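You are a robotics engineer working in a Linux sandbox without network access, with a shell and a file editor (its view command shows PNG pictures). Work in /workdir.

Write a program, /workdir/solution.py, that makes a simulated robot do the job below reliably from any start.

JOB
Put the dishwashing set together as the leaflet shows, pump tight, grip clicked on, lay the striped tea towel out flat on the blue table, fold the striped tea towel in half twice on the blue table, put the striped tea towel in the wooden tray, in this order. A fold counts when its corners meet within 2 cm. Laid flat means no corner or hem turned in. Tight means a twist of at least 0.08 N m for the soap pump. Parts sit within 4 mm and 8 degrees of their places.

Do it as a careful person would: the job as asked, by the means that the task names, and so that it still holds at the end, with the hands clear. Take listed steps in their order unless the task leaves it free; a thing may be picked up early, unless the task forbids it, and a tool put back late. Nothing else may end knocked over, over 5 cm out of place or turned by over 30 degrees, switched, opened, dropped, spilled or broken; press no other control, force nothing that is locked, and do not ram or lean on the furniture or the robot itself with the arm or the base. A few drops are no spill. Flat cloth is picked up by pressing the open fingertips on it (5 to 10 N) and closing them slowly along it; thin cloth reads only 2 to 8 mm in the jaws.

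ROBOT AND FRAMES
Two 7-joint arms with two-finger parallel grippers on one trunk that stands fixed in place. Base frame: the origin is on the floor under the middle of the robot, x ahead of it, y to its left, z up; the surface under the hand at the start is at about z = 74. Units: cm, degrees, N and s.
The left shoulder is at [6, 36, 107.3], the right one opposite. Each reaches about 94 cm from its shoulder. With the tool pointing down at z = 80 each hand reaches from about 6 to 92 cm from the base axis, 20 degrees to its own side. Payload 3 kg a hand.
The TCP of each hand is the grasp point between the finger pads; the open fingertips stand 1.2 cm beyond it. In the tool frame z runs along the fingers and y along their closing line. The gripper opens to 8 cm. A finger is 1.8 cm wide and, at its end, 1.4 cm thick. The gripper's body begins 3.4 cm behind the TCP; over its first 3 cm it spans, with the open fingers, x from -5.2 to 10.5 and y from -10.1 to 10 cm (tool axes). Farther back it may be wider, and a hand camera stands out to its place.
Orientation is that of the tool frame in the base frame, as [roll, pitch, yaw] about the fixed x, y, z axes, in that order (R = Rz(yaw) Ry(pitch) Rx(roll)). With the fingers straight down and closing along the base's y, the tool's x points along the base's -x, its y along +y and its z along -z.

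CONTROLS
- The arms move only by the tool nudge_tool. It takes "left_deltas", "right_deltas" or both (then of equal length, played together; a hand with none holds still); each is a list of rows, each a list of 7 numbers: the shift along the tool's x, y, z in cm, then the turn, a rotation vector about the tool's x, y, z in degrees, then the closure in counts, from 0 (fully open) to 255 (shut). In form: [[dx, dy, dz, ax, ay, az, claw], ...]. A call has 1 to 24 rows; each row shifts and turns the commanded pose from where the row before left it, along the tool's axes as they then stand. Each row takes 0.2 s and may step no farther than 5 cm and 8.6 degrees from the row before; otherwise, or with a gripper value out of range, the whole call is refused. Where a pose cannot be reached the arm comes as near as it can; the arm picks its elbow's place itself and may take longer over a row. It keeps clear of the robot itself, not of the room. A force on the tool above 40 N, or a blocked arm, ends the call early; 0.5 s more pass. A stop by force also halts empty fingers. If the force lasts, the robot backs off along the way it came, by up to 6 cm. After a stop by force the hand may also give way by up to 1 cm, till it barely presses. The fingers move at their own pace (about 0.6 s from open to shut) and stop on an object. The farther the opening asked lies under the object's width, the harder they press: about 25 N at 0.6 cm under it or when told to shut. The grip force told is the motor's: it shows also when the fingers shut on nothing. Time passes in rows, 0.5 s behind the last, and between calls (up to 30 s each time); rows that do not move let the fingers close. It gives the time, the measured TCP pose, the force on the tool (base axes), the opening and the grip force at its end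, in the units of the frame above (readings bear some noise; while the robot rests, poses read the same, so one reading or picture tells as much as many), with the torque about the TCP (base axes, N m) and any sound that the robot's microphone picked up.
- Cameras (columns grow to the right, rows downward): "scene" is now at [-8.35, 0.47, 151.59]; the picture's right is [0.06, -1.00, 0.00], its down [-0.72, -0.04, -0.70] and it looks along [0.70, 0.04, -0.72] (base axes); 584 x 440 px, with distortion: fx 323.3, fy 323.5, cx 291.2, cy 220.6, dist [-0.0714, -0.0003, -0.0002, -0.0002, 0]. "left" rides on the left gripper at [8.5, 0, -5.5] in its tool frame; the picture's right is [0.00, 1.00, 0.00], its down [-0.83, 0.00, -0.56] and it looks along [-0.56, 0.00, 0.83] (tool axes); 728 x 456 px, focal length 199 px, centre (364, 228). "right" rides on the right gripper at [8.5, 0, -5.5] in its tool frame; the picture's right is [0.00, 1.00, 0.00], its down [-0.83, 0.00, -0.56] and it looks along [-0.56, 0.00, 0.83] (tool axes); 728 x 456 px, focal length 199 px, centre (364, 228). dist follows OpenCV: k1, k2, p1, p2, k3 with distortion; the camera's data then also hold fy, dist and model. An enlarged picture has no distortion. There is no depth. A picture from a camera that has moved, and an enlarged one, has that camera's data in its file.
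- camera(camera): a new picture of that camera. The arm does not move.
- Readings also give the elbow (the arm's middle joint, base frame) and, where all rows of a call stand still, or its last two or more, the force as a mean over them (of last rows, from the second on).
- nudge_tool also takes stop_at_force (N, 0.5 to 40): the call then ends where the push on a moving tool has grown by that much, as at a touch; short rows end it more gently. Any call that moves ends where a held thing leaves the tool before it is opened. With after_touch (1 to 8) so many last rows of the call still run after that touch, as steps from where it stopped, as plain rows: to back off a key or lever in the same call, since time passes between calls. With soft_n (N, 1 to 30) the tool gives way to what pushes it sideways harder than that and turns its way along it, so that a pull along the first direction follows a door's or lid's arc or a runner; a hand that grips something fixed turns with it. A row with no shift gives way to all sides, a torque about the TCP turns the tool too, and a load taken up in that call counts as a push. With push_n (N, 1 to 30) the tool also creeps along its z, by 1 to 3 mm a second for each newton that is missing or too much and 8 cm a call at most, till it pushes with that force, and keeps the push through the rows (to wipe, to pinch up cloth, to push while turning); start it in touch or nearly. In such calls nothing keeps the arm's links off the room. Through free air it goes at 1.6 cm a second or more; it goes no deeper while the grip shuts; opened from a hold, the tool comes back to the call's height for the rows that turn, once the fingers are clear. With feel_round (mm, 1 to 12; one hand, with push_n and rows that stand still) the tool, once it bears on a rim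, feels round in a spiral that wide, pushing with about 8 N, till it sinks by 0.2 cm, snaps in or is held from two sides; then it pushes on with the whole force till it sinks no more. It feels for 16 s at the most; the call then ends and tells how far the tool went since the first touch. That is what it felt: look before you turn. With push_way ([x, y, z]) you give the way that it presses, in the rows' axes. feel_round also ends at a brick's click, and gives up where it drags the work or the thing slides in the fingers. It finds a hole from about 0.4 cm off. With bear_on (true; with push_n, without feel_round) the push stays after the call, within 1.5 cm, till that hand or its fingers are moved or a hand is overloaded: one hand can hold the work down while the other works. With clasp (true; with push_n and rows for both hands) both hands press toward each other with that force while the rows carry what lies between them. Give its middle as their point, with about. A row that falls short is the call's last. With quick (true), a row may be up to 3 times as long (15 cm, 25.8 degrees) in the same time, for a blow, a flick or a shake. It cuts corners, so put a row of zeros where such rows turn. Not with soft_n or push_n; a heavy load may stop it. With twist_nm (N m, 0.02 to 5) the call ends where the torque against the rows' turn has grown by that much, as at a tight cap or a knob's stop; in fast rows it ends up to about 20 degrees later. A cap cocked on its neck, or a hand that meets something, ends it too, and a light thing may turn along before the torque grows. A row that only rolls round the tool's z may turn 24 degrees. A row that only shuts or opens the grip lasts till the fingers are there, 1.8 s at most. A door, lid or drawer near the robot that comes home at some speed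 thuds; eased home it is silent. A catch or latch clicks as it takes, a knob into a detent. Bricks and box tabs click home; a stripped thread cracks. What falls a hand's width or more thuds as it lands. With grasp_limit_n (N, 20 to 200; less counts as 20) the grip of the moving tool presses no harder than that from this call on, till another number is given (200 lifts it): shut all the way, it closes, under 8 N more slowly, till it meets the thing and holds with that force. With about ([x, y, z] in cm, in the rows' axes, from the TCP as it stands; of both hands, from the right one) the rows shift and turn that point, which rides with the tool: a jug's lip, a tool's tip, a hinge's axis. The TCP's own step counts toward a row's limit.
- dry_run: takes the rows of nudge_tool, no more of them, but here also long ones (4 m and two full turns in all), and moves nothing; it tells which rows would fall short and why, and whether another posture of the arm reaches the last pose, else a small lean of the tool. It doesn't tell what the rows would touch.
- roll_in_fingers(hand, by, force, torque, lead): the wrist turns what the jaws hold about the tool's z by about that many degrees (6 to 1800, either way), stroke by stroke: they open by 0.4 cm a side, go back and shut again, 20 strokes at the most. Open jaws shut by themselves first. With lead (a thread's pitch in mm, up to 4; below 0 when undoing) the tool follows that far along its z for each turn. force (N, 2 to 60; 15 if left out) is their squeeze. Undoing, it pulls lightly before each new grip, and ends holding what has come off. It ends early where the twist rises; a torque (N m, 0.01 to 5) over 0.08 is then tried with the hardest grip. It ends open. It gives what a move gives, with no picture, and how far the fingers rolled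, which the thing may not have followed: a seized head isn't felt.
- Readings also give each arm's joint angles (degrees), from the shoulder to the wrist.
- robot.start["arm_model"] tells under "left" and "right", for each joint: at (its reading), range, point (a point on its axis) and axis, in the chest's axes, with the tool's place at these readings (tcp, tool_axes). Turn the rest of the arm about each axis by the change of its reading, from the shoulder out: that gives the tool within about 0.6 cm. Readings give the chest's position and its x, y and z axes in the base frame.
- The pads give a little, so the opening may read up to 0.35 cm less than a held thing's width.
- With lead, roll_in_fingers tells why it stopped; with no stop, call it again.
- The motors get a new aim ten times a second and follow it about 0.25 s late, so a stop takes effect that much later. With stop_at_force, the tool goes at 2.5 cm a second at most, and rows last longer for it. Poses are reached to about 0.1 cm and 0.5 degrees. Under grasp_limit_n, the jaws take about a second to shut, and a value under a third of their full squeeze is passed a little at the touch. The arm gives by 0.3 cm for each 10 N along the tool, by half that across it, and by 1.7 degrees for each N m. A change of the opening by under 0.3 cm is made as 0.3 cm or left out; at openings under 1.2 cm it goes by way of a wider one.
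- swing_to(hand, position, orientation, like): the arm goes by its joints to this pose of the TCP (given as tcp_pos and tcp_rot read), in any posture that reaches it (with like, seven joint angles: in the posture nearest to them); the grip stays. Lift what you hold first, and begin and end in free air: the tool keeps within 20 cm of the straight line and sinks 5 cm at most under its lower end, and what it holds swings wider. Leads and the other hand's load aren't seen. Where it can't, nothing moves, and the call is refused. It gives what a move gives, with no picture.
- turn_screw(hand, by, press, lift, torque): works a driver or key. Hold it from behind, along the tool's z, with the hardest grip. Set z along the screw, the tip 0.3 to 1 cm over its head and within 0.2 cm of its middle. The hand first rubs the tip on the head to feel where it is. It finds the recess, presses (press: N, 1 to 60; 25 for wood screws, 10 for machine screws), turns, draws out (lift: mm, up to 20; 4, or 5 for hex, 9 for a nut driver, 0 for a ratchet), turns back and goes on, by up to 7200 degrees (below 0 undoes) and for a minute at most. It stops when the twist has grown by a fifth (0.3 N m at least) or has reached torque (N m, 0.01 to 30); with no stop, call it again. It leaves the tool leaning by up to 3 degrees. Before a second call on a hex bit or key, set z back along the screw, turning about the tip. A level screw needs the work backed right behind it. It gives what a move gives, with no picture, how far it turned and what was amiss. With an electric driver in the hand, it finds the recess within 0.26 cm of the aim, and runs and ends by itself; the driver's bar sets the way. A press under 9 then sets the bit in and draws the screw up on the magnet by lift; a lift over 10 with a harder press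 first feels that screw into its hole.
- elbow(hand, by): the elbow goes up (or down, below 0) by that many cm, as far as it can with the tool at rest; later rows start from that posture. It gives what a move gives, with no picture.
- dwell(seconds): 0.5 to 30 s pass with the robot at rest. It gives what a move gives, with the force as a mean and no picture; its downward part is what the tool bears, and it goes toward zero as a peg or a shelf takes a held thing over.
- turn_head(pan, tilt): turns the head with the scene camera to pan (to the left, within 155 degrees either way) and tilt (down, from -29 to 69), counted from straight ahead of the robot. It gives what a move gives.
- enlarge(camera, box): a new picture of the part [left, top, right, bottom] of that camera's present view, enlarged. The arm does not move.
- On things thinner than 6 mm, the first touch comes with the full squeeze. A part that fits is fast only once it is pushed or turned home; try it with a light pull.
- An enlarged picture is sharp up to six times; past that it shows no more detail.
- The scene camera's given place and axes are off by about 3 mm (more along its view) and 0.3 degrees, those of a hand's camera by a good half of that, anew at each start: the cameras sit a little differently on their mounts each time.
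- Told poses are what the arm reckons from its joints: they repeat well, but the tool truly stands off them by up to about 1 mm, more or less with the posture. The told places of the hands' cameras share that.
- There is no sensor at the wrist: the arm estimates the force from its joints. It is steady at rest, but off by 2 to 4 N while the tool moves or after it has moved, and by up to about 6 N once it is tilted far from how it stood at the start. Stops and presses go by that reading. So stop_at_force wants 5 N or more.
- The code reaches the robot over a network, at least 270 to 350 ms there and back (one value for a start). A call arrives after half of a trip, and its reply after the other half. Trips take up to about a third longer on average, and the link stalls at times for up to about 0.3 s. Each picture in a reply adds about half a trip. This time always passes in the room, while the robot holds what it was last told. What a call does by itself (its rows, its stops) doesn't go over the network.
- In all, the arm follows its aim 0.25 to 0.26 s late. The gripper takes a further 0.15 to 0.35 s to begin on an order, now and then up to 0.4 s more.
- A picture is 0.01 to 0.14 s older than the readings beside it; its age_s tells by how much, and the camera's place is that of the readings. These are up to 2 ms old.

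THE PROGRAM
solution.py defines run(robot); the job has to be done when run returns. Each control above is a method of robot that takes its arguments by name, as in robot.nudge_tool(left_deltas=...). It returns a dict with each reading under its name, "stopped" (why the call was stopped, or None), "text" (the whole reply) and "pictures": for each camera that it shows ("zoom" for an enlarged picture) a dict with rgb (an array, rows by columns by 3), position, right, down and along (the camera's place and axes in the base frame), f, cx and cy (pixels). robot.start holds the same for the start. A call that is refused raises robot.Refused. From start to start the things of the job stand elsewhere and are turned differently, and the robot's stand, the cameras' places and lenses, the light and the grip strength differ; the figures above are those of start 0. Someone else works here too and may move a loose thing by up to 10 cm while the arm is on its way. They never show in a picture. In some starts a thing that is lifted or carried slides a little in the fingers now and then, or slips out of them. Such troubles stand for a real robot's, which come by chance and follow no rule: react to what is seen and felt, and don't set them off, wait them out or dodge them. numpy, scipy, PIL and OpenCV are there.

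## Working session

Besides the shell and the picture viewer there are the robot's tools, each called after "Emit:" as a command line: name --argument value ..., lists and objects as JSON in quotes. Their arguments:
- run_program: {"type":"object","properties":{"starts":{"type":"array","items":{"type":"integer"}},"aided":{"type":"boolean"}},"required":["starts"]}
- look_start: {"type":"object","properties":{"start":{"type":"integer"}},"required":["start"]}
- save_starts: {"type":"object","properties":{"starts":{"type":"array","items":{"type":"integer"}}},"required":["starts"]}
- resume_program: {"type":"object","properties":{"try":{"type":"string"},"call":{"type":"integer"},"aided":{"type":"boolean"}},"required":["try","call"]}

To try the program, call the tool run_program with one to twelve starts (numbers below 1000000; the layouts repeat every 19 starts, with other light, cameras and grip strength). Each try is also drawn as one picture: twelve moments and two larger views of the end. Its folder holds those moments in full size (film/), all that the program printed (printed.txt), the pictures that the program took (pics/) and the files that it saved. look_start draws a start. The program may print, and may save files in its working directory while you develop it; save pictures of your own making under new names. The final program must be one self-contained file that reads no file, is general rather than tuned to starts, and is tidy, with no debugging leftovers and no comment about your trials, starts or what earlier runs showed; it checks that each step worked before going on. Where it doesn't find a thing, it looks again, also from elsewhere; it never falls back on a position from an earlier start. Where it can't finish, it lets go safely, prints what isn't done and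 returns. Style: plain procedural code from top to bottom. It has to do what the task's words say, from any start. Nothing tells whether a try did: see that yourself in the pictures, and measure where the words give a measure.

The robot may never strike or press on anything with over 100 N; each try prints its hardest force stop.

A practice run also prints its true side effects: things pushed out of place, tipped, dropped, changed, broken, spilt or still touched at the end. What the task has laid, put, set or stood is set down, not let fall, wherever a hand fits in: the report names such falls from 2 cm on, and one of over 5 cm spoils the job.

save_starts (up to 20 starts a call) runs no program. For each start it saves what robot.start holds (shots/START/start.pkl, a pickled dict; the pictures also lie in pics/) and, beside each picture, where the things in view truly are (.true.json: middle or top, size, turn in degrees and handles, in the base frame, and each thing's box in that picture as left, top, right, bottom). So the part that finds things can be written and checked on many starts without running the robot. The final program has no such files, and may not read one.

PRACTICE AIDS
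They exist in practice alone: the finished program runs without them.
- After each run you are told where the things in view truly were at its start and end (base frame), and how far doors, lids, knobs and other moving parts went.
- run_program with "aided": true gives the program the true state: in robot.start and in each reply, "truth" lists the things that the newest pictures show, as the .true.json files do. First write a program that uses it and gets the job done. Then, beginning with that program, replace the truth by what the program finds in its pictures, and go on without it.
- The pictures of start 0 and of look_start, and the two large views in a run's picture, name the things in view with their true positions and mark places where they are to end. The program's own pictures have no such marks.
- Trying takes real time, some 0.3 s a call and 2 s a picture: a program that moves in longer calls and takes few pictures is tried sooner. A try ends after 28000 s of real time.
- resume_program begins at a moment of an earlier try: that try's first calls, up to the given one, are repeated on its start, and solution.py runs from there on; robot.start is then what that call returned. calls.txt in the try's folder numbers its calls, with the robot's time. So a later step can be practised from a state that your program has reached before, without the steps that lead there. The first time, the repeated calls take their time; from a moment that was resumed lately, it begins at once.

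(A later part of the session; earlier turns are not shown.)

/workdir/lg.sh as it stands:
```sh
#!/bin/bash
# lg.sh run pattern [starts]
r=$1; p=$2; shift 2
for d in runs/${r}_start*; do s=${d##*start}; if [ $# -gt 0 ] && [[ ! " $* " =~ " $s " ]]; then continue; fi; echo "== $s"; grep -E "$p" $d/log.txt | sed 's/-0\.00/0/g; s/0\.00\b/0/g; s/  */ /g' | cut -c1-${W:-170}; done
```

Emit:
run_program --starts '[38,40,41,42,43,45,46,47,50,51,52,54]' --aided true

```text
start 38: the program ran to its end; ended at 1320 s after 570 calls; force stops 0; side effects: none; picture: runs/066_start38/film.png
truly, at the start (base frame, cm): stoneware organizer middle [72.3, 38.9, 75.5], turned -86.0 degrees; drain insert middle [51.0, 18.2, 76.3], turned 153.0 degrees; scouring pad middle [46.0, 51.0, 76.5], turned -134.0 degrees; scouring pad middle [59.6, 36.7, 76.5], turned 12.0 degrees; amber soap bottle middle [70.3, 21.3, 79.1], turned 14.0 degrees; brush cup middle [46.0, -0.1, 75.4], turned 93.0 degrees; dish soap cake middle [51.3, 7.6, 74.6], turned 22.0 degrees; pot brush head middle [66.8, 8.9, 76.3], turned 142.0 degrees; soap pump middle [53.5, 52.7, 76.2], turned 91.0 degrees; pot brush grip middle [61.6, 27.3, 75.8], turned 153.0 degrees; striped tea towel middle [61.8, -8.9, 76.6], its own corners [[64.7, -10.4, 74.1], [75.6, -5.8, 75.5], [60.9, -2.7, 77.4], [51.1, -17.7, 74.1]], 18% lying open; blue table top [69.9, 5.0, 74.0], turned -90.0 degrees; tray top [60.0, -32.0, 74.5], turned -90.0 degrees; pump stand middle [57.1, 44.2, 78.2], turned -88.0 degrees; wooden tray middle [60.0, -32.0, 75.1], turned -90.0 degrees
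truly, at the end (base frame, cm): stoneware organizer middle [69.7, 49.6, 75.5], turned -86.0 degrees; drain insert middle [70.1, 43.2, 77.3], turned 94.0 degrees; scouring pad middle [68.3, 43.1, 77.9], turned -86.0 degrees; scouring pad middle [71.8, 43.3, 77.9], turned 95.0 degrees; amber soap bottle middle [69.3, 57.1, 80.1], turned -175.0 degrees; brush cup middle [69.6, 50.8, 76.4], turned 57.0 degrees; dish soap cake middle [69.6, 50.8, 76.0], turned 66.0 degrees; pot brush head middle [69.7, 50.9, 78.9], turned 86.0 degrees; soap pump middle [68.4, 56.9, 82.4], turned -72.0 degrees; pot brush grip middle [69.7, 50.9, 82.1], turned 158.0 degrees; striped tea towel middle [60.0, -31.4, 75.3], its own corners [[69.6, -22.3, 74.6], [68.6, -22.5, 75.3], [68.7, -22.0, 74.9], [67.2, -24.0, 74.9]], 23% lying open; blue table top [69.9, 5.0, 74.0], turned -90.0 degrees; tray top [60.0, -32.0, 74.5], turned -90.0 degrees

start 40: the program ran to its end; ended at 1131 s after 544 calls; force stops 0; side effects: none; picture: runs/066_start40/film.png
truly, at the start (base frame, cm): stoneware organizer middle [71.3, 22.2, 75.5], turned -100.0 degrees; drain insert middle [56.0, 12.5, 76.3], turned 54.0 degrees; scouring pad middle [44.9, 31.0, 76.5], turned 121.0 degrees; scouring pad middle [50.7, 25.5, 76.5], turned 86.0 degrees; amber soap bottle middle [59.6, 0.3, 79.1], turned -158.0 degrees; brush cup middle [57.9, 24.8, 75.4], turned 114.0 degrees; dish soap cake middle [67.6, -0.1, 74.6], turned 73.0 degrees; pot brush head middle [45.4, 13.6, 76.3], turned 118.0 degrees; soap pump middle [43.0, 43.6, 76.2], turned 127.0 degrees; pot brush grip middle [49.9, 4.2, 75.8], turned 2.0 degrees; striped tea towel middle [67.2, -18.9, 76.6], its own corners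 [[68.8, -17.4, 74.6], [80.2, -15.6, 76.6], [68.4, -12.4, 76.0], [52.2, -23.0, 74.4]], 17% lying open; blue table top [69.9, -5.0, 74.0], turned -90.0 degrees; tray top [60.0, -42.0, 74.5], turned -90.0 degrees; pump stand middle [57.5, 34.0, 78.2], turned -90.0 degrees; wooden tray middle [60.0, -42.0, 75.1], turned -90.0 degrees; leaflet middle [89.1, 27.2, 87.3], turned -89.0 degrees
truly, at the end (base frame, cm): stoneware organizer middle [68.8, 39.4, 75.5], turned -90.0 degrees; drain insert middle [68.7, 33.0, 77.3], turned 91.0 degrees; scouring pad middle [67.1, 33.1, 77.9], turned 89.0 degrees; scouring pad middle [70.3, 33.0, 77.9], turned 90.0 degrees; amber soap bottle middle [68.8, 47.0, 80.1], turned 23.0 degrees; brush cup middle [68.9, 40.7, 76.4], turned 116.0 degrees; dish soap cake middle [68.9, 40.7, 76.0], turned 113.0 degrees; pot brush head middle [63.9, 13.1, 76.3], turned 119.0 degrees; soap pump middle [67.8, 46.9, 82.4], turned -85.0 degrees; pot brush grip middle [49.9, 4.2, 75.8], turned 2.0 degrees; striped tea towel middle [67.2, -18.9, 76.6], its own corners [[68.8, -17.4, 74.6], [80.2, -15.6, 76.6], [68.4, -12.4, 76.0], [52.2, -23.0, 74.4]], 17% lying open; blue table top [69.9, -5.0, 74.0], turned -90.0 degrees; tray top [60.0, -42.0, 74.5], turned -90.0 degrees
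Stopped: the cake could not be put in its place
Not done: put the dishwashing set together
Not done: lay the towel out flat
Not done: fold the towel twice
Not done: put the towel in the tray

start 41: the program ran to its end; ended at 2038 s after 842 calls; force stops 1, the hardest at 40 N; side effects: st towel on the floor; picture: runs/066_start41/film.png
truly, at the start (base frame, cm): stoneware organizer middle [77.5, 32.7, 75.5], turned 80.0 degrees; drain insert middle [73.9, -1.6, 76.3], turned 38.0 degrees; scouring pad middle [71.6, 16.2, 76.5], turned -5.0 degrees; scouring pad middle [61.1, 25.7, 76.5], turned 144.0 degrees; amber soap bottle middle [51.3, 37.5, 79.1], turned 23.0 degrees; brush cup middle [52.4, 26.6, 75.4], turned -131.0 degrees; dish soap cake middle [53.9, -8.7, 74.6], turned -96.0 degrees; pot brush head middle [55.9, 6.4, 76.3], turned 38.0 degrees; soap pump middle [64.8, 42.6, 76.2], turned 24.0 degrees; pot brush grip middle [67.2, 10.0, 75.8], turned 177.0 degrees; striped tea towel middle [63.5, -16.3, 76.3], its own corners [[66.7, -16.2, 74.4], [77.5, -11.3, 75.4], [61.4, -9.2, 77.4], [56.0, -26.3, 74.1]], 20% lying open; blue table top [74.9, -5.0, 74.0], turned -90.0 degrees; tray top [65.0, -42.0, 74.5], turned -90.0 degrees; pump stand middle [60.9, 37.1, 78.2], turned -98.0 degrees; leaflet middle [94.7, 23.0, 87.3], turned -90.0 degrees
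truly, at the end (base frame, cm): stoneware organizer middle [70.9, 39.4, 75.5], turned 90.0 degrees; drain insert middle [70.8, 45.7, 77.3], turned 90.0 degrees; scouring pad middle [72.4, 45.8, 77.9], turned 90.0 degrees; scouring pad middle [69.0, 45.8, 77.9], turned -91.0 degrees; amber soap bottle middle [71.1, 31.8, 80.1], turned -102.0 degrees; brush cup middle [70.8, 38.1, 76.4], turned -23.0 degrees; dish soap cake middle [70.9, 38.2, 76.0], turned -66.0 degrees; pot brush head middle [70.9, 38.2, 78.9], turned 168.0 degrees; soap pump middle [72.0, 31.9, 82.4], turned 97.0 degrees; pot brush grip middle [70.9, 38.2, 82.1], turned -153.0 degrees; striped tea towel middle [42.2, -19.1, 1.5], its own corners [[43.5, -36.8, 2.6], [25.1, -18.6, 0.1], [52.3, -0.9, 0.7], [55.7, -10.4, 0.6]], 48% lying open; blue table top [74.9, -5.0, 74.0], turned -90.0 degrees; tray top [65.0, -42.0, 74.5], turned -90.0 degrees; pump stand middle [60.9, 37.2, 78.2], turned -97.0 degrees; leaflet middle [94.7, 23.0, 87.3], turned -90.0 degrees

start 42: the program ran to its end; ended at 350 s after 170 calls; force stops 1, the hardest at 40 N; side effects: st stand tipped; st stand was pushed out of place; picture: runs/066_start42/film.png
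truly, at the start (base frame, cm): stoneware organizer middle [73.0, 41.1, 75.5], turned -92.0 degrees; drain insert middle [61.0, 30.7, 76.3], turned -87.0 degrees; scouring pad middle [50.8, 60.4, 76.5], turned 88.0 degrees; scouring pad middle [47.0, 33.0, 76.5], turned -153.0 degrees; amber soap bottle middle [62.7, 42.2, 79.1], turned 67.0 degrees; brush cup middle [52.2, 25.5, 75.4], turned -6.0 degrees; dish soap cake middle [73.2, 22.6, 74.6], turned -83.0 degrees; pot brush head middle [56.5, 15.4, 76.3], turned -155.0 degrees; soap pump middle [63.2, 55.7, 76.2], turned 96.0 degrees; pot brush grip middle [62.8, 21.9, 75.8], turned -13.0 degrees; striped tea towel middle [61.0, 1.3, 76.7], its own corners [[62.8, 0.4, 75.8], [73.2, 4.6, 75.5], [57.4, 6.9, 78.6], [57.2, -7.7, 74.9]], 16% lying open; blue table top [69.9, 10.0, 74.0], turned -90.0 degrees; tray top [60.0, -27.0, 74.5], turned -90.0 degrees; pump stand middle [59.7, 50.4, 78.2], turned -92.0 degrees; wooden tray middle [60.0, -27.0, 75.1], turned -90.0 degrees; leaflet middle [88.7, 39.2, 87.3], turned -90.0 degrees
truly, at the end (base frame, cm): stoneware organizer middle [47.6, 53.7, 75.5], turned -92.0 degrees; drain insert middle [47.5, 47.3, 77.3], turned -92.0 degrees; scouring pad middle [45.7, 47.3, 77.9], turned 88.0 degrees; scouring pad middle [49.0, 47.1, 77.9], turned -90.0 degrees; amber soap bottle middle [46.8, 62.1, 80.6], turned 90.0 degrees; brush cup middle [52.2, 25.5, 75.4], turned -6.0 degrees; dish soap cake middle [73.2, 22.6, 74.6], turned -83.0 degrees; pot brush head middle [56.5, 15.4, 76.3], turned -155.0 degrees; soap pump middle [62.4, 55.7, 76.2], turned 95.0 degrees; pot brush grip middle [62.8, 21.9, 75.8], turned -13.0 degrees; striped tea towel middle [61.0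, 1.3, 76.7], its own corners [[62.8, 0.4, 75.8], [73.2, 4.6, 75.5], [57.4, 6.9, 78.6], [57.2, -7.7, 74.9]], 16% lying open; blue table top [69.9, 10.0, 74.0], turned -90.0 degrees; tray top [60.0, -27.0, 74.5], turned -90.0 degrees
Stopped: the left hand was stopped on its way: stopped in row 17 (left hand): the force on the tool passed its limit at 40 N (the readings are from after the stop); the commanded pose is now the measured one
Not done: put the dishwashing set together
Not done: lay the towel out flat
Not done: fold the towel twice
Not done: put the towel in the tray

start 43: the program ran to its end; ended at 1010 s after 505 calls; force stops 0; side effects: none; picture: runs/066_start43/film.png
truly, at the start (base frame, cm): stoneware organizer middle [61.5, 32.1, 75.5], turned -76.0 degrees; drain insert middle [60.1, 5.3, 76.3], turned 55.0 degrees; scouring pad middle [52.7, 47.8, 76.5], turned -7.0 degrees; scouring pad middle [36.2, 34.3, 76.5], turned 120.0 degrees; amber soap bottle middle [47.6, 30.0, 79.1], turned -81.0 degrees; brush cup middle [45.3, 54.6, 75.4], turned -76.0 degrees; dish soap cake middle [49.4, 11.0, 74.6], turned 120.0 degrees; pot brush head middle [39.0, 2.0, 76.3], turned 55.0 degrees; soap pump middle [46.2, 39.8, 81.5], turned -89.0 degrees; pot brush grip middle [50.8, 20.6, 75.8], turned -172.0 degrees; striped tea towel middle [56.4, -10.0, 76.6], its own corners [[58.9, -8.7, 74.4], [70.2, -6.3, 75.8], [55.7, -4.3, 76.8], [48.8, -19.1, 74.1]], 17% lying open; blue table top [59.9, 0.0, 74.0], turned -90.0 degrees; tray top [50.0, -37.0, 74.5], turned -90.0 degrees; pump stand middle [47.1, 39.8, 78.2], turned -89.0 degrees; leaflet middle [80.2, 28.7, 87.3], turned -90.0 degrees; wooden tray middle [50.0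, -37.0, 75.1], turned -90.0 degrees
truly, at the end (base frame, cm): stoneware organizer middle [63.9, 44.6, 75.5], turned -96.0 degrees; drain insert middle [63.3, 38.3, 77.3], turned 84.0 degrees; scouring pad middle [61.8, 38.6, 77.9], turned 84.0 degrees; scouring pad middle [64.9, 38.2, 77.9], turned 84.0 degrees; amber soap bottle middle [64.9, 52.3, 80.1], turned -63.0 degrees; brush cup middle [64.1, 46.0, 76.4], turned 178.0 degrees; dish soap cake middle [64.0, 46.1, 76.0], turned 149.0 degrees; pot brush head middle [39.0, 2.0, 76.3], turned 55.0 degrees; soap pump middle [64.0, 52.2, 82.4], turned -84.0 degrees; pot brush grip middle [41.1, 18.7, 75.8], turned -172.0 degrees; striped tea towel middle [56.4, -10.0, 76.6], its own corners [[58.9, -8.7, 74.4], [70.2, -6.3, 75.8], [55.7, -4.3, 76.8], [48.8, -19.1, 74.1]], 17% lying open; blue table top [59.9, 0.0, 74.0], turned -90.0 degrees; tray top [50.0, -37.0, 74.5], turned -90.0 degrees; pump stand middle [47.1, 39.8, 78.2], turned -89.0 degrees
Stopped: the cake could not be put in its place
Not done: put the dishwashing set together
Not done: lay the towel out flat
Not done: fold the towel twice
Not done: put the towel in the tray

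start 45: the program ran to its end; ended at 1586 s after 649 calls; force stops 1, the hardest at 40 N; side effects: st towel on the floor; picture: runs/066_start45/film.png
truly, at the start (base frame, cm): stoneware organizer middle [62.0, 34.5, 75.5], turned -99.0 degrees; drain insert middle [37.5, 25.8, 76.3], turned -167.0 degrees; scouring pad middle [56.5, 55.7, 76.5], turned -74.0 degrees; scouring pad middle [58.3, 15.9, 76.5], turned 32.0 degrees; amber soap bottle middle [49.7, 24.2, 79.1], turned -96.0 degrees; brush cup middle [38.1, 50.3, 75.4], turned -94.0 degrees; dish soap cake middle [36.8, 14.7, 74.6], turned 103.0 degrees; pot brush head middle [36.1, 4.8, 76.3], turned 165.0 degrees; soap pump middle [43.8, 11.3, 76.2], turned -129.0 degrees; pot brush grip middle [61.1, 8.5, 75.8], turned 93.0 degrees; striped tea towel middle [50.8, -6.6, 76.8], its own corners [[52.8, -5.5, 74.9], [63.9, -2.9, 75.5], [50.9, -1.2, 78.5], [42.2, -15.3, 74.8]], 16% lying open; blue table top [59.9, 5.0, 74.0], turned -90.0 degrees; tray top [50.0, -32.0, 74.5], turned -90.0 degrees; pump stand middle [47.5, 44.0, 78.2], turned -90.0 degrees; leaflet middle [79.7, 34.6, 87.3], turned -91.0 degrees; wooden tray middle [50.0, -32.0, 75.1], turned -90.0 degrees
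truly, at the end (base frame, cm): stoneware organizer middle [60.5, 48.5, 75.5], turned -90.0 degrees; drain insert middle [60.5, 42.0, 77.3], turned 90.0 degrees; scouring pad middle [58.7, 42.0, 77.9], turned -90.0 degrees; scouring pad middle [62.2, 42.1, 77.9], turned 89.0 degrees; amber soap bottle middle [60.4, 56.0, 80.1], turned 80.0 degrees; brush cup middle [60.5, 49.8, 76.4], turned 156.0 degrees; dish soap cake middle [60.6, 49.8, 76.0], turned 144.0 degrees; pot brush head middle [60.5, 49.9, 78.9], turned 125.0 degrees; soap pump middle [59.6, 55.7, 82.4], turned -73.0 degrees; pot brush grip middle [60.5, 49.9, 82.1], turned 53.0 degrees; striped tea towel middle [22.2, -3.1, 4.7], its own corners [[7.5, 4.1, 16.5], [17.9, -12.2, 4.7], [38.0, -9.4, 0.6], [31.1, 13.8, 1.4]], 46% lying open; blue table top [59.9, 5.0, 74.0], turned -90.0 degrees; tray top [50.0, -32.0, 74.5], turned -90.0 degrees; pump stand middle [47.5, 44.0, 78.2], turned -90.0 degrees
Not done: lay the towel out flat
Not done: fold the towel twice
Not done: put the towel in the tray

start 46: the program ran to its end; ended at 1568 s after 646 calls; force stops 1, the hardest at 40 N; side effects: st towel on the floor; picture: runs/066_start46/film.png
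truly, at the start (base frame, cm): stoneware organizer middle [52.4, 30.3, 75.5], turned -92.0 degrees; drain insert middle [39.2, 17.1, 76.3], turned 87.0 degrees; scouring pad middle [34.3, 46.5, 76.5], turned -8.0 degrees; scouring pad middle [28.9, 1.3, 76.5], turned -70.0 degrees; amber soap bottle middle [36.1, 28.3, 79.1], turned -70.0 degrees; brush cup middle [47.8, 53.2, 75.4], turned -74.0 degrees; dish soap cake middle [62.0, 7.2, 74.6], turned -95.0 degrees; pot brush head middle [29.3, 22.8, 76.3], turned 177.0 degrees; soap pump middle [43.6, 8.3, 76.2], turned 120.0 degrees; pot brush grip middle [42.0, 1.3, 75.8], turned 135.0 degrees; striped tea towel middle [50.1, -10.1, 76.6], its own corners [[52.2, -12.4, 74.1], [63.7, -11.3, 75.1], [51.7, -3.9, 78.7], [38.2, -18.0, 74.1]], 19% lying open; blue table top [54.9, 0.0, 74.0], turned -90.0 degrees; tray top [45.0, -37.0, 74.5], turned -90.0 degrees; leaflet middle [72.4, 35.5, 87.3], turned -85.0 degrees; pump stand middle [42.5, 39.0, 78.2], turned -90.0 degrees; wooden tray middle [45.0, -37.0, 75.1], turned -90.0 degrees
truly, at the end (base frame, cm): stoneware organizer middle [52.2, 44.7, 75.5], turned -82.0 degrees; drain insert middle [53.1, 38.3, 77.3], turned 97.0 degrees; scouring pad middle [51.3, 38.3, 77.9], turned -82.0 degrees; scouring pad middle [54.8, 38.7, 77.9], turned 99.0 degrees; amber soap bottle middle [51.2, 52.3, 80.1], turned -18.0 degrees; brush cup middle [52.0, 46.1, 76.4], turned -115.0 degrees; dish soap cake middle [52.0, 46.3, 76.0], turned 4.0 degrees; pot brush head middle [52.1, 46.3, 78.9], turned 94.0 degrees; soap pump middle [50.4, 51.8, 82.4], turned -57.0 degrees; pot brush grip middle [52.1, 46.3, 82.1], turned -176.0 degrees; striped tea towel middle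 [24.8, -3.7, 3.9], its own corners [[14.5, -3.7, 10.7], [20.4, -24.7, 0.6], [43.4, -1.9, 0.6], [18.9, 16.0, 5.5]], 46% lying open; blue table top [54.9, 0.0, 74.0], turned -90.0 degrees; tray top [45.0, -37.0, 74.5], turned -90.0 degrees; pump stand middle [42.5, 39.0, 78.2], turned -90.0 degrees
Not done: lay the towel out flat
Not done: fold the towel twice
Not done: put the towel in the tray

start 47: the program ran to its end; ended at 2326 s after 1001 calls; force stops 1, the hardest at 40 N; side effects: none; picture: runs/066_start47/film.png
truly, at the start (base frame, cm): stoneware organizer middle [73.2, 5.5, 75.5], turned 90.0 degrees; drain insert middle [55.5, -3.5, 76.3], turned 98.0 degrees; scouring pad middle [46.8, 0.0, 76.5], turned 52.0 degrees; scouring pad middle [49.2, 26.6, 76.5], turned 113.0 degrees; amber soap bottle middle [61.2, 27.1, 79.1], turned -173.0 degrees; brush cup middle [47.5, -10.1, 75.4], turned 0.0 degrees; dish soap cake middle [64.5, -8.7, 74.6], turned 12.0 degrees; pot brush head middle [46.8, -26.1, 76.3], turned 62.0 degrees; soap pump middle [61.6, 11.7, 76.2], turned 125.0 degrees; pot brush grip middle [57.9, -13.9, 75.8], turned 149.0 degrees; striped tea towel middle [61.2, -33.9, 76.4], its own corners [[64.0, -33.2, 75.1], [76.3, -34.0, 75.5], [61.9, -26.7, 76.9], [48.6, -40.6, 74.1]], 20% lying open; blue table top [69.9, -25.0, 74.0], turned -90.0 degrees; tray top [60.0, -62.0, 74.5], turned -90.0 degrees; pump stand middle [57.1, 14.0, 78.2], turned -103.0 degrees; leaflet middle [89.7, 3.0, 87.3], turned -90.0 degrees; wooden tray middle [60.0, -62.0, 75.1], turned -90.0 degrees
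truly, at the end (base frame, cm): stoneware organizer middle [47.2, 20.3, 75.5], turned 90.0 degrees; drain insert middle [47.3, 26.7, 77.3], turned 90.0 degrees; scouring pad middle [48.9, 26.9, 77.9], turned 88.0 degrees; scouring pad middle [45.6, 26.7, 77.9], turned 90.0 degrees; amber soap bottle middle [47.2, 12.7, 80.1], turned -6.0 degrees; brush cup middle [47.3, 19.0, 76.4], turned 39.0 degrees; dish soap cake middle [47.3, 19.0, 76.0], turned 41.0 degrees; pot brush head middle [47.4, 19.0, 78.9], turned 71.0 degrees; soap pump middle [48.1, 12.9, 82.4], turned 99.0 degrees; pot brush grip middle [47.4, 19.0, 82.1], turned -161.0 degrees; striped tea towel middle [59.4, -26.6, 74.1], its own corners [[74.1, -49.8, 75.1], [42.9, -48.1, 74.4], [44.1, -3.8, 74.1], [75.5, -4.3, 74.1]], 100% lying open; blue table top [69.9, -25.0, 74.0], turned -90.0 degrees; tray top [60.0, -62.0, 74.5], turned -90.0 degrees; leaflet middle [89.7, 3.0, 87.3], turned -90.0 degrees; pump stand middle [57.1, 14.0, 78.2], turned -103.0 degrees

start 50: the program ran to its end; ended at 2124 s after 903 calls; force stops 30, the hardest at 40 N; side effects: st towel on the floor; picture: runs/066_start50/film.png
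truly, at the start (base frame, cm): stoneware organizer middle [61.8, 16.6, 75.5], turned -86.0 degrees; drain insert middle [49.4, 4.1, 76.3], turned 112.0 degrees; scouring pad middle [36.9, 23.7, 76.5], turned 180.0 degrees; scouring pad middle [46.5, 34.2, 76.5], turned 15.0 degrees; amber soap bottle middle [36.7, 36.8, 79.1], turned -87.0 degrees; brush cup middle [38.5, 10.1, 75.4], turned 123.0 degrees; dish soap cake middle [51.0, -6.6, 74.6], turned 5.0 degrees; pot brush head middle [43.2, -5.6, 76.3], turned -116.0 degrees; soap pump middle [53.3, 32.8, 76.2], turned 96.0 degrees; pot brush grip middle [58.4, -4.3, 75.8], turned 51.0 degrees; striped tea towel middle [51.1, -22.5, 76.5], its own corners [[53.2, -21.4, 75.0], [64.2, -19.7, 76.9], [46.2, -19.4, 77.3], [41.8, -35.2, 74.5]], 19% lying open; blue table top [59.9, -15.0, 74.0], turned -90.0 degrees; tray top [50.0, -52.0, 74.5], turned -90.0 degrees; pump stand middle [47.7, 24.6, 78.2], turned -86.0 degrees; leaflet middle [78.6, 3.2, 87.3], turned -90.0 degrees
truly, at the end (base frame, cm): stoneware organizer middle [60.6, 30.4, 75.5], turned -86.0 degrees; drain insert middle [60.9, 24.0, 77.3], turned 94.0 degrees; scouring pad middle [59.3, 23.9, 77.9], turned -86.0 degrees; scouring pad middle [62.7, 24.2, 77.9], turned 94.0 degrees; amber soap bottle middle [60.0, 38.1, 80.1], turned 65.0 degrees; brush cup middle [60.6, 31.8, 76.4], turned 75.0 degrees; dish soap cake middle [60.7, 31.8, 76.0], turned 8.0 degrees; pot brush head middle [60.8, 31.8, 78.9], turned -172.0 degrees; soap pump middle [59.2, 37.7, 82.4], turned -66.0 degrees; pot brush grip middle [60.8, 31.8, 82.1], turned 95.0 degrees; striped tea towel middle [31.6, -6.9, 1.9], its own corners [[21.4, 1.9, 6.4], [26.2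, 5.6, 0.8], [21.7, -8.7, 0.9], [37.7, -28.1, 0.6]], 36% lying open; blue table top [59.9, -15.0, 74.0], turned -90.0 degrees; tray top [50.0, -52.0, 74.5], turned -90.0 degrees; pump stand middle [47.7, 24.6, 78.2], turned -86.0 degrees; leaflet middle [78.6, 3.2, 87.3], turned -90.0 degrees; wooden tray middle [50.0, -52.0, 75.1], turned -90.0 degrees

start 51: the program ran to its end; ended at 930 s after 421 calls; force stops 1, the hardest at 45 N; side effects: none; picture: runs/066_start51/film.png
truly, at the start (base frame, cm): stoneware organizer middle [74.0, 48.7, 75.5], turned -99.0 degrees; drain insert middle [65.2, 30.1, 76.3], turned -109.0 degrees; scouring pad middle [58.6, 51.9, 76.5], turned 146.0 degrees; scouring pad middle [51.7, 45.8, 76.5], turned 94.0 degrees; amber soap bottle middle [73.9, 24.8, 79.1], turned -162.0 degrees; brush cup middle [53.1, 24.4, 75.4], turned -54.0 degrees; dish soap cake middle [77.2, 12.8, 74.6], turned 103.0 degrees; pot brush head middle [49.7, 15.7, 76.3], turned 177.0 degrees; soap pump middle [62.1, 15.0, 76.2], turned -138.0 degrees; pot brush grip middle [70.6, 8.3, 75.8], turned -51.0 degrees; striped tea towel middle [70.5, -8.0, 76.5], its own corners [[72.2, -9.8, 75.5], [84.9, -4.2, 75.4], [71.2, -1.4, 78.4], [53.9, -14.4, 74.1]], 20% lying open; blue table top [74.9, 5.0, 74.0], turned -90.0 degrees; tray top [65.0, -32.0, 74.5], turned -90.0 degrees; pump stand middle [62.5, 44.0, 78.2], turned -90.0 degrees; wooden tray middle [65.0, -32.0, 75.1], turned -90.0 degrees
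truly, at the end (base frame, cm): stoneware organizer middle [74.0, 48.7, 75.5], turned -99.0 degrees; drain insert middle [73.0, 42.3, 77.3], turned -99.0 degrees; scouring pad middle [71.2, 42.7, 77.9], turned 82.0 degrees; scouring pad middle [74.7, 42.2, 77.9], turned 81.0 degrees; amber soap bottle middle [75.2, 56.1, 80.1], turned -16.0 degrees; brush cup middle [74.1, 50.0, 76.4], turned -133.0 degrees; dish soap cake middle [74.0, 50.0, 76.0], turned -5.0 degrees; pot brush head middle [74.1, 50.2, 78.9], turned 109.0 degrees; soap pump middle [74.3, 56.2, 82.4], turned -94.0 degrees; pot brush grip middle [74.1, 50.2, 82.1], turned -41.0 degrees; striped tea towel middle [64.2, -32.3, 75.3], its own corners [[72.9, -23.3, 75.1], [75.1, -23.6, 74.7], [73.1, -22.7, 74.7], [71.6, -22.9, 74.9]], 26% lying open; blue table top [74.9, 5.0, 74.0], turned -90.0 degrees; tray top [65.2, -32.4, 74.5], turned -89.0 degrees

start 52: the program ran to its end; ended at 367 s after 168 calls; force stops 0; side effects: st pump is still touched; picture: runs/066_start52/film.png
truly, at the start (base frame, cm): stoneware organizer middle [56.1, 29.3, 75.5], turned -90.0 degrees; drain insert middle [45.8, 24.2, 76.3], turned -170.0 degrees; scouring pad middle [36.7, 44.7, 76.5], turned -20.0 degrees; scouring pad middle [28.7, 37.6, 76.5], turned 82.0 degrees; amber soap bottle middle [42.7, 34.2, 79.1], turned -108.0 degrees; brush cup middle [32.9, 21.5, 75.4], turned -67.0 degrees; dish soap cake middle [53.9, 11.6, 74.6], turned -135.0 degrees; pot brush head middle [35.9, 5.1, 76.3], turned 169.0 degrees; soap pump middle [50.8, 52.6, 76.5], turned 174.0 degrees; pot brush grip middle [35.8, 38.2, 75.8], turned -178.0 degrees; striped tea towel middle [48.9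, -5.9, 76.4], its own corners [[52.1, -7.8, 74.1], [61.3, -0.6, 76.2], [48.1, -2.8, 80.3], [37.9, -16.8, 74.1]], 18% lying open; blue table top [54.9, 5.0, 74.0], turned -90.0 degrees; tray top [45.0, -32.0, 74.5], turned -90.0 degrees; pump stand middle [51.1, 47.4, 78.2], turned -61.0 degrees; leaflet middle [72.8, 25.4, 87.3], turned -93.0 degrees; wooden tray middle [45.0, -32.0, 75.1], turned -90.0 degrees
truly, at the end (base frame, cm): stoneware organizer middle [63.2, 57.8, 75.5], turned 180.0 degrees; drain insert middle [56.8, 57.7, 77.3], turned 179.0 degrees; scouring pad middle [56.9, 59.5, 77.9], turned 179.0 degrees; scouring pad middle [56.8, 55.9, 77.9], turned 179.0 degrees; amber soap bottle middle [70.8, 57.8, 80.1], turned -89.0 degrees; brush cup middle [32.9, 21.5, 75.4], turned -67.0 degrees; dish soap cake middle [53.9, 11.6, 74.6], turned -135.0 degrees; pot brush head middle [35.9, 5.1, 76.3], turned 169.0 degrees; soap pump middle [61.0, 51.7, 97.4], turned 3.0 degrees; pot brush grip middle [35.8, 38.2, 75.8], turned -178.0 degrees; striped tea towel middle [48.9, -5.9, 76.4], its own corners [[52.1, -7.8, 74.1], [61.3, -0.6, 76.2], [48.1, -2.8, 80.3], [37.9, -16.8, 74.1]], 18% lying open; blue table top [54.9, 5.0, 74.0], turned -90.0 degrees; tray top [45.0, -32.0, 74.5], turned -90.0 degrees; pump stand middle [51.1, 47.4, 78.2], turned -61.0 degrees; leaflet middle [72.8, 25.4, 87.3], turned -93.0 degrees; post cap middle [55.0, 87.0, 75.1], turned -90.0 degrees
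Stopped: the left hand was stopped on its way: stopped in row 2 (left hand): the arm was blocked; the commanded pose is now the measured one
The hands could not be parked: the left hand was stopped on its way: stopped in row 2 (left hand): the arm was blocked (hand on something outside); the commanded pose is now the measured one
Not done: put the dishwashing set together
Not done: lay the towel out flat
Not done: fold the towel twice
Not done: put the towel in the tray

start 54: the program ran to its end; ended at 1169 s after 574 calls; force stops 0; side effects: none; picture: runs/066_start54/film.png
truly, at the start (base frame, cm): stoneware organizer middle [65.5, 3.6, 75.5], turned -91.0 degrees; drain insert middle [67.3, 22.7, 76.3], turned -5.0 degrees; scouring pad middle [41.1, 21.9, 76.5], turned 108.0 degrees; scouring pad middle [54.8, 11.4, 76.5], turned -118.0 degrees; amber soap bottle middle [59.5, 41.8, 79.1], turned 127.0 degrees; brush cup middle [45.3, 3.4, 75.4], turned 150.0 degrees; dish soap cake middle [55.6, -6.4, 74.6], turned -48.0 degrees; pot brush head middle [40.5, 13.0, 76.3], turned 46.0 degrees; soap pump middle [61.1, 26.5, 76.2], turned -103.0 degrees; pot brush grip middle [53.0, 2.5, 75.8], turned -159.0 degrees; striped tea towel middle [64.0, -17.9, 76.6], its own corners [[65.4, -19.9, 75.4], [77.1, -18.3, 74.1], [65.5, -12.3, 79.4], [56.6, -25.1, 75.2]], 18% lying open; blue table top [64.9, -10.0, 74.0], turned -90.0 degrees; tray top [55.0, -47.0, 74.5], turned -90.0 degrees; pump stand middle [52.5, 29.0, 78.2], turned -90.0 degrees; wooden tray middle [55.0, -47.0, 75.1], turned -90.0 degrees; leaflet middle [82.9, 18.0, 87.3], turned -90.0 degrees
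truly, at the end (base frame, cm): stoneware organizer middle [53.0, 42.3, 75.5], turned 179.0 degrees; drain insert middle [46.6, 42.3, 77.3], turned -1.0 degrees; scouring pad middle [46.5, 43.9, 77.9], turned -1.0 degrees; scouring pad middle [46.5, 40.7, 77.9], turned 179.0 degrees; amber soap bottle middle [60.7, 42.2, 80.1], turned -119.0 degrees; brush cup middle [54.2, 42.3, 76.4], turned 168.0 degrees; dish soap cake middle [54.1, 42.2, 76.0], turned 81.0 degrees; pot brush head middle [42.5, -7.3, 76.3], turned 47.0 degrees; soap pump middle [60.6, 43.1, 82.4], turned -172.0 degrees; pot brush grip middle [58.5, 8.8, 75.6], turned 167.0 degrees; striped tea towel middle [64.0, -17.9, 76.6], its own corners [[65.4, -19.9, 75.4], [77.1, -18.3, 74.1], [65.5, -12.3, 79.4], [56.6, -25.1, 75.2]], 18% lying open; blue table top [64.9, -10.0, 74.0], turned -90.0 degrees; tray top [55.0, -47.0, 74.5], turned -90.0 degrees
Stopped: the cake could not be put in its place
Not done: put the dishwashing set together
Not done: lay the towel out flat
Not done: fold the towel twice
Not done: put the towel in the tray
```

```bash
cd /workdir && W=150 ./lg.sh 066 'HOVER|SETBACK|ERR|TIMEOUT|END|>>|Error'
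```

```text
== 38
 0.0 HOVER 0.7
 32.4 >> assemble
 527.9 >> do_towel
 527.9 >> see_tray
 550.5 >> open_out
 597.8 >> open_out
 675.4 SETBACK the fingers got no good hold of the towel
 680.2 >> see_tray
 704.6 >> open_out
 852.9 >> spread
 918.9 >> spread
 989.9 >> spread
1061.1 >> spread
1100.4 >> fold_across
1172.2 >> fold_along
1240.4 >> see_tray
1259.8 >> put_in_tray
1304.4 >> see_tray
1319.4 END REAL 61 min
== 40
 0.0 HOVER 0.45
 33.0 >> assemble
 467.9 SETBACK the cake does not sit in its place
 507.4 SETBACK the brush head is not where it was
 632.5 SETBACK the hand has no room to take the cake to its place
 753.1 SETBACK the hand has no room to take the cake to its place
 876.4 SETBACK the hand has no room to take the cake to its place
 997.8 SETBACK the hand has no room to take the cake to its place
1120.3 SETBACK the hand has no room to take the cake to its place
1131.2 END REAL 40 min
== 41
 0.0 HOVER 0.45
 61.2 >> assemble
 696.8 >> do_towel
 696.8 >> see_tray
 719.4 >> open_out
 769.2 >> open_out
 919.8 >> spread
 959.3 >> fold_across
1032.8 >> fold_along
1078.5 SETBACK the fingers did not get both layers of the towel
1083.7 >> see_tray
1103.5 >> open_out
1280.0 >> open_out
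1345.7 SETBACK the towel slipped or was held fast: stopped in row 5 (left hand): the held thing left the tool; the commanded pose is now the measured 
1350.5 >> see_tray
1371.3 >> open_out
1522.0 >> spread
1561.0 >> fold_across
1634.6 >> fold_along
1699.6 SETBACK the fingers did not get both layers of the towel
1704.7 >> see_tray
1725.2 >> open_out
1770.7 >> open_out
1820.0 >> open_out
1983.8 >> spread
2037.7 TIMEOUT
2037.7 END REAL 100 min
== 42
 0.0 HOVER 0.45
 32.6 >> assemble
 264.1 SETBACK the hand did not get to the pump
 326.2 SETBACK the organizer was not found
 349.6 END REAL 14 min
== 43
 0.0 HOVER 0.7
 33.7 >> assemble
 465.3 SETBACK the left hand was stopped on its way: stopped in row 4 (left hand): the held thing left the tool; the commanded pose is now the measure
 502.9 SETBACK the cake does not sit in its place
 538.9 SETBACK the brush grip is not where it was
 662.1 SETBACK the hand has no room to take the cake to its place
 774.5 SETBACK the hand has no room to take the cake to its place
 888.1 SETBACK the hand has no room to take the cake to its place
1001.4 SETBACK the hand has no room to take the cake to its place
1009.4 END REAL 37 min
== 45
 0.0 HOVER 0.45
 31.9 >> assemble
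 573.1 >> do_towel
 573.1 >> see_tray
 596.2 >> open_out
 644.6 >> open_out
 707.0 >> spread
 772.3 SETBACK the towel was not seen
 772.3 >> see_tray
 812.2 SETBACK the towel was not seen
 812.2 >> see_tray
 850.0 SETBACK the towel was not seen
 850.0 >> see_tray
 889.0 SETBACK the towel was not seen
 889.0 >> see_tray
 928.2 SETBACK the towel was not seen
 928.2 >> see_tray
 967.7 SETBACK the towel was not seen
 967.7 >> see_tray
1006.0 SETBACK the towel was not seen
1006.0 >> see_tray
1043.6 SETBACK the towel was not seen
1043.6 >> see_tray
1083.2 SETBACK the towel was not seen
1083.2 >> see_tray
1120.8 SETBACK the towel was not seen
1120.8 >> see_tray
1159.0 SETBACK the towel was not seen
1159.0 >> see_tray
1201.5 SETBACK the towel was not seen
1201.5 >> see_tray
1240.6 SETBACK the towel was not seen
1240.6 >> see_tray
1277.7 SETBACK the towel was not seen
1277.7 >> see_tray
1315.2 SETBACK the towel was not seen
1315.2 >> see_tray
1353.3 SETBACK the towel was not seen
1353.3 >> see_tray
1392.1 SETBACK the towel was not seen
1392.1 >> see_tray
1429.3 SETBACK the towel was not seen
1429.3 >> see_tray
1465.8 SETBACK the towel was not seen
1465.8 >> see_tray
1504.3 SETBACK the towel was not seen
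1504.3 >> see_tray
1542.3 SETBACK the towel was not seen
1542.3 >> see_tray
1580.9 SETBACK the towel was not seen
1585.9 END REAL 77 min
== 46
 0.0 HOVER 0.7
 33.3 >> assemble
 558.1 >> do_towel
 558.1 >> see_tray
 578.8 >> open_out
 624.1 >> open_out
 673.6 >> open_out
 740.6 >> spread
 800.5 SETBACK the towel was not seen
 800.5 >> see_tray
 839.5 SETBACK the towel was not seen
 839.5 >> see_tray
 878.5 SETBACK the towel was not seen
 878.5 >> see_tray
 915.6 SETBACK the towel was not seen
 915.6 >> see_tray
 954.0 SETBACK the towel was not seen
 954.0 >> see_tray
 990.5 SETBACK the towel was not seen
 990.5 >> see_tray
1029.3 SETBACK the towel was not seen
1029.3 >> see_tray
1067.8 SETBACK the towel was not seen
1067.8 >> see_tray
1105.1 SETBACK the towel was not seen
1105.1 >> see_tray
1143.2 SETBACK the towel was not seen
1143.2 >> see_tray
1181.6 SETBACK the towel was not seen
1181.6 >> see_tray
1217.6 SETBACK the towel was not seen
1217.6 >> see_tray
1256.7 SETBACK the towel was not seen
1256.7 >> see_tray
1295.3 SETBACK the towel was not seen
1295.3 >> see_tray
1335.0 SETBACK the towel was not seen
1335.0 >> see_tray
1372.7 SETBACK the towel was not seen
1372.7 >> see_tray
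1411.1 SETBACK the towel was not seen
1411.1 >> see_tray
1447.5 SETBACK the towel was not seen
1447.5 >> see_tray
1485.4 SETBACK the towel was not seen
1485.4 >> see_tray
1524.4 SETBACK the towel was not seen
1524.4 >> see_tray
1562.6 SETBACK the towel was not seen
1567.3 END REAL 78 min
== 47
 0.0 HOVER 0.45
 32.8 >> assemble
 584.5 >> do_towel
 584.5 >> see_tray
 612.9 >> open_out
 715.5 >> spread
 750.2 >> open_out
 788.8 SETBACK the left hand cannot get at the towel
 794.2 >> see_tray
 814.1 >> open_out
 861.0 >> open_out
 989.6 >> spread
1054.6 >> spread
1123.5 >> spread
1194.5 >> spread
1262.7 >> spread
1330.3 >> spread
1395.9 >> spread
1460.4 >> spread
1528.8 >> spread
1594.6 >> spread
1667.2 >> spread
1732.4 >> spread
1800.9 >> spread
1867.0 >> spread
1938.1 >> spread
2004.4 >> spread
2085.8 >> spread
2153.8 >> spread
2221.9 >> spread
2289.8 >> spread
2326.1 TIMEOUT
2326.1 END REAL 100 min
== 50
 0.0 HOVER 0.45
 32.2 >> assemble
 560.0 SETBACK the left hand was stopped on its way: stopped in row 7 (left hand): the held thing left the tool; the commanded pose is now the measure
 630.4 >> do_towel
 630.4 >> see_tray
 658.0 >> open_out
 708.5 >> open_out
 814.8 >> spread
 902.7 >> spread
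 992.1 >> spread
1068.7 SETBACK the towel slipped or was held fast: None
1073.4 >> see_tray
1127.8 SETBACK the towel slipped or was held fast: stopped in row 3 (left hand): the held thing left the tool; the commanded pose is now the measured 
1132.8 >> see_tray
1160.4 >> open_out
1206.3 >> open_out
1327.8 SETBACK the fingers got no good hold of the towel
1332.6 >> see_tray
1355.1 >> open_out
1401.7 SETBACK the fingers got no good hold of the towel
1405.9 >> see_tray
1422.0 >> open_out
1540.1 >> spread
1604.5 SETBACK the towel was not seen
1604.5 >> see_tray
1646.8 SETBACK the towel was not seen
1646.8 >> see_tray
1686.7 SETBACK the towel was not seen
1686.7 >> see_tray
1724.5 SETBACK the towel was not seen
1724.5 >> see_tray
1768.7 SETBACK the towel was not seen
1768.7 >> see_tray
1808.4 SETBACK the towel was not seen
1808.4 >> see_tray
1849.0 SETBACK the towel was not seen
1849.0 >> see_tray
1889.7 SETBACK the towel was not seen
1889.7 >> see_tray
1929.4 SETBACK the towel was not seen
1929.4 >> see_tray
1968.5 SETBACK the towel was not seen
1968.5 >> see_tray
2010.7 SETBACK the towel was not seen
2010.7 >> see_tray
2051.2 SETBACK the towel was not seen
2051.2 >> see_tray
2090.6 SETBACK the towel was not seen
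2090.6 >> see_tray
2123.2 TIMEOUT
2123.2 END REAL 100 min
== 51
 0.0 HOVER 0.45
 32.0 >> assemble
 548.2 >> do_towel
 548.2 >> see_tray
 572.1 >> open_out
 673.6 >> spread
 711.9 >> fold_across
 760.0 SETBACK the towel slipped or was held fast: stopped in row 14 (left hand): the force on the tool passed its limit at 45 N (the readings are fro
 767.0 >> see_tray
 792.0 >> fold_along
 850.5 >> see_tray
 874.7 >> put_in_tray
 918.8 >> see_tray
 930.1 END REAL 47 min
== 52
 0.0 HOVER 0.7
 32.5 >> assemble
 135.5 SETBACK the insert is not where it was
 318.1 SETBACK the left hand was stopped on its way: stopped in row 7 (left hand): the arm was blocked; the commanded pose is now the measured one
 358.2 SETBACK the left hand was stopped on its way: stopped in row 19 (left hand): the arm was blocked; the commanded pose is now the measured one
 366.8 END REAL 16 min
== 54
 0.0 HOVER 0.45
 31.7 >> assemble
 520.3 SETBACK the cake does not sit in its place
 637.8 SETBACK the hand has no room to take the cake to its place
 751.1 SETBACK the hand has no room to take the cake to its place
 788.3 SETBACK the brush grip is not where it was
 915.4 SETBACK the hand has no room to take the cake to its place
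1036.4 SETBACK the hand has no room to take the cake to its place
1158.0 SETBACK the hand has no room to take the cake to its place
1168.6 END REAL 41 min
```

```bash
cd /workdir
for s in 45 46; do echo == $s; awk '/>> spread/{f=1} f' runs/066_start$s/log.txt | head -8 | cut -c1-220; grep -B14 '>> spread' runs/066_start$s/log.txt | head -16 | cut -c1-200; done; echo == 50; awk '$1>1440 && $1<1606' runs/066_start50/log.txt | cut -c1-200; echo == 41;  awk '$1>1950' runs/066_start41/log.txt | cut -c1-200
```

```text
== 45
 707.0 >> spread
 719.2 released ('left', 'right') {} [7.5 4.1 16.5] [17.9 -12.2 4.7] [38.0 -9.4 0.6] [31.1 13.8 1.4] open 0.46 top 16.5 D 36.95
 734.1 pressed l z75.22 F6.7 r z75.25 F5.7
 735.4    ! nudge_tool stopped in row 3 (left hand): the force on the tool passed its limit at 40 N (the readings are from after the stop); the commanded []
 772.3 SETBACK the towel was not seen
 772.3 >> see_tray
 775.4 find tray 0.70 e[-0.13 -0.12 0.00]
 812.2 SETBACK the towel was not seen
 644.6 REAL 27 min
 644.6 chart #1 area 0.45 [50.0 -0.1 74.1] [40.2 9.5 74.1] [50.1 -18.7 75.1] [47.6 -33.8 74.6] open 0.41 top 78.9 D 43.93
 644.6 >> open_out
 644.6 tip [39.0 12.0] 0.97
 649.8 take right [42.7 9.3 75.3 70.0 -0.0 -0.0] -2.5 5.0
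 659.6 pressed r z75.47 F8.5
 662.0 pinch 0.32 [50.3 -0.5 74.1] [44.8 8.0 74.0] [50.1 -18.6 75.1] [47.6 -33.8 74.6] open 0.38 top 78.9 D 41.90
 680.6 REAL 31 min
 680.6 chart #2 area 0.52 [50.3 -16.1 75.4] [44.9 -33.8 82.0] [41.5 1.1 75.4] [46.4 1.1 74.1] open 0.45 top 83.9 D 35.81
 680.6 tip [44.6 3.0] 0.51
 680.6 take left [43.4 -1.5 75.3 -30.0 0.0 0.0] -2.5 5.0
 689.4 pressed l z75.55 F8.1
 691.8 pinch 0.65 [50.2 -16.1 76.0] [44.9 -33.7 82.0] [41.5 -3.3 77.7] [44.1 -2.2 74.1] open 0.41 top 83.9 D 32.49
 706.0 span 39.2 [1.4, -3.4, 0.8] [1.8, 2.2, -1.0] [43.4 -6.7 91.9] [44.8 -14.1 111.8] [45.3 25.9 115.4] [46.0 24.3 109.8] open 0.22 top 115.4 D 40.23
 707.0 >> spread
== 46
 740.6 >> spread
 753.9 released ('left', 'right') {} [14.5 -3.7 10.7] [20.4 -24.7 0.6] [43.4 -1.9 0.6] [18.9 16.0 5.5] open 0.46 top 10.7 D 41.02
 767.0 pressed l z75.25 F7.6 r z75.18 F5.0
 768.4    ! nudge_tool stopped in row 3 (left hand): the force on the tool passed its limit at 40 N (the readings are from after the stop); the commanded []
 800.5 SETBACK the towel was not seen
 800.5 >> see_tray
 803.5 find tray 0.66 e[0.43 -0.76 0.00]
 839.5 SETBACK the towel was not seen
 673.6 REAL 31 min
 673.6 chart #2 area 0.39 [44.4 -6.2 74.1] [34.2 3.8 74.1] [48.9 -21.7 74.1] [40.9 -43.3 74.6] open 0.36 top 79.8 D 47.58
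 673.6 >> open_out
 673.6 tip [34.5 4.4] 0.82
 680.5 take right [37.7 1.2 75.3 60.0 0.0 -0.0] -2.5 5.0
 690.1 pressed r z75.34 F7.1
 692.6 pinch 0.59 [44.7 -6.5 74.1] [38.2 1.6 74.1] [48.9 -21.7 74.1] [40.9 -43.3 74.6] open 0.33 top 79.8 D 44.98
 711.7 REAL 35 min
 711.7 chart #3 area 0.43 [35.0 -17.4 76.5] [39.2 -37.2 81.1] [44.7 -6.5 74.3] [42.1 -1.1 74.1] open 0.38 top 83.9 D 36.89
 711.7 tip [30.9 -5.6] 0.78
 711.7 take left [35.1 -7.2 75.3 -95.0 -0.0 -0.0] 2.5 5.0
 722.0 pressed l z75.60 F6.7
 725.0 pinch 0.68 [36.2 -17.1 77.0] [39.2 -37.2 81.2] [45.4 -6.7 74.3] [43.1 -1.6 74.1] open 0.35 top 83.9 D 36.51
 739.5 span 42.2 [-2.8, -4.9, -0.3] [1.3, 0.6, 0.4] [41.7 -14.2 89.0] [41.7 -24.2 110.5] [42.6 19.7 104.5] [38.9 20.7 102.9] open 0.17 top 114.6 D 45.62
 740.6 >> spread
== 50
1440.6 pinch 0.07 [55.9 -50.8 74.6] [38.2 -36.3 74.1] [58.1 1.2 74.1] [50.1 -8.0 74.1] open 0.54 top 77.4 D 52.05
1444.4 take right [50.3 -9.3 75.3 110.0 -0.0 0.0] -2.5 5.0
1451.1 pressed r z75.42 F9.1
1453.5 pinch 0.5 [55.9 -50.8 74.6] [38.2 -36.4 74.1] [58.5 1.4 74.1] [50.3 -7.6 74.1] open 0.54 top 77.4 D 52.27
1472.9 REAL 63 min
1472.9 chart #14 area 0.40 [40.2 -28.1 76.1] [35.0 -11.2 75.7] [49.9 -36.7 74.1] [44.9 -50.8 81.4] open 0.34 top 83.8 D 41.21
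1472.9 tip [34.3 -11.5] 0.26
1472.9 take left [36.9 -16.9 75.3 28.5 0.0 -0.0] -2.5 5.0
1482.0 pressed l z75.50 F6.6
1484.4 pinch 0.38 [40.5 -28.4 76.2] [35.9 -18.5 75.8] [49.9 -36.7 74.1] [44.9 -50.8 81.4] open 0.32 top 83.8 D 33.99
1500.1 span 47.9 [-0.7, -2.8, 0.6] [-1.0, 4.2, -0.6] [37.7 -11.4 91.2] [49.7 3.5 108.2] [48.0 -26.1 95.2] [47.3 -44.8 110.8] open 0.22 top 113.8 D 48.43
1512.7 released ('left',) {} [42.0 -5.2 74.1] [34.9 4.4 74.6] [51.0 -29.8 74.1] [34.6 -44.3 75.5] open 0.44 top 79.0 D 48.71
1516.7 REAL 67 min
1516.7 chart #15 area 0.45 [42.0 -5.2 74.1] [34.9 4.4 74.6] [51.0 -29.8 74.1] [34.5 -44.3 75.5] open 0.44 top 79.0 D 48.71
1516.7 tip [32.5 4.9] 0.35
1516.7 take left [35.8 -0.6 75.3 22.7 0.0 -0.0] -2.5 5.0
1525.0 pressed l z75.51 F7.1
1527.4 pinch 0.5 [42.1 -5.3 74.2] [35.9 0.8 74.1] [51.0 -29.8 74.1] [34.4 -44.3 75.5] open 0.42 top 79.1 D 45.15
1539.1 span 44.4 [-0.4, -3.5, -0.2] [-0.9, 3.4, -0.5] [43.8 -0.4 98.2] [47.7 4.5 109.3] [47.7 -24.5 93.6] [47.3 -41.4 110.6] open 0.18 top 114.0 D 45.92
1540.1 >> spread
1552.1 released ('left', 'right') {} [21.4 1.9 6.4] [26.2 5.6 0.8] [21.7 -8.7 0.9] [37.7 -28.1 0.6] open 0.36 top 6.4 D 35.61
1565.7 pressed l z75.24 F4.7 r z75.24 F7.7
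1566.9    ! nudge_tool stopped in row 2 (left hand): the force on the tool passed its limit at 40 N (the readings are from after the stop); the commanded []
1604.5 SETBACK the towel was not seen
1604.5 >> see_tray
== 41
1954.3 released ('left',) {} [46.6 -35.4 77.8] [68.1 -22.0 75.2] [48.4 12.5 74.1] [59.8 1.5 75.2] open 0.46 top 79.1 D 48.08
1958.3 REAL 97 min
1958.3 chart #24 area 0.48 [46.6 -35.5 77.8] [68.1 -22.0 75.2] [48.4 12.5 74.1] [59.8 1.5 75.2] open 0.46 top 79.2 D 48.18
1958.3 tip [44.6 12.3] 0.35
1958.3 take left [48.1 7.3 75.3 28.4 0.0 -0.0] -2.5 5.0
1968.1 pressed l z75.52 F8.6
1970.7 pinch 0.55 [46.6 -35.4 77.8] [68.1 -22.0 75.2] [48.4 8.6 74.1] [59.8 1.5 75.2] open 0.44 top 79.2 D 44.19
1982.7 span 40.7 [0.8, -6.2, -0.7] [0.3, 6.4, 2.2] [58.9 -29.6 112.4] [63.1 -13.1 92.5] [63.6 12.6 110.1] [58.0 9.3 96.7] open 0.16 top 114.0 D 42.52
1983.8 >> spread
1995.9 released ('left', 'right') {} [43.5 -36.8 2.6] [25.1 -18.6 0.1] [52.3 -0.9 0.7] [55.7 -10.4 0.6] open 0.48 top 4.8 D 37.01
2008.7 pressed l z75.26 F6.7 r z75.29 F3.9
2010.0    ! nudge_tool stopped in row 2 (left hand): the force on the tool passed its limit at 40 N (the readings are from after the stop); the commanded []
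2037.7 TIMEOUT
2037.7 END REAL 100 min
```

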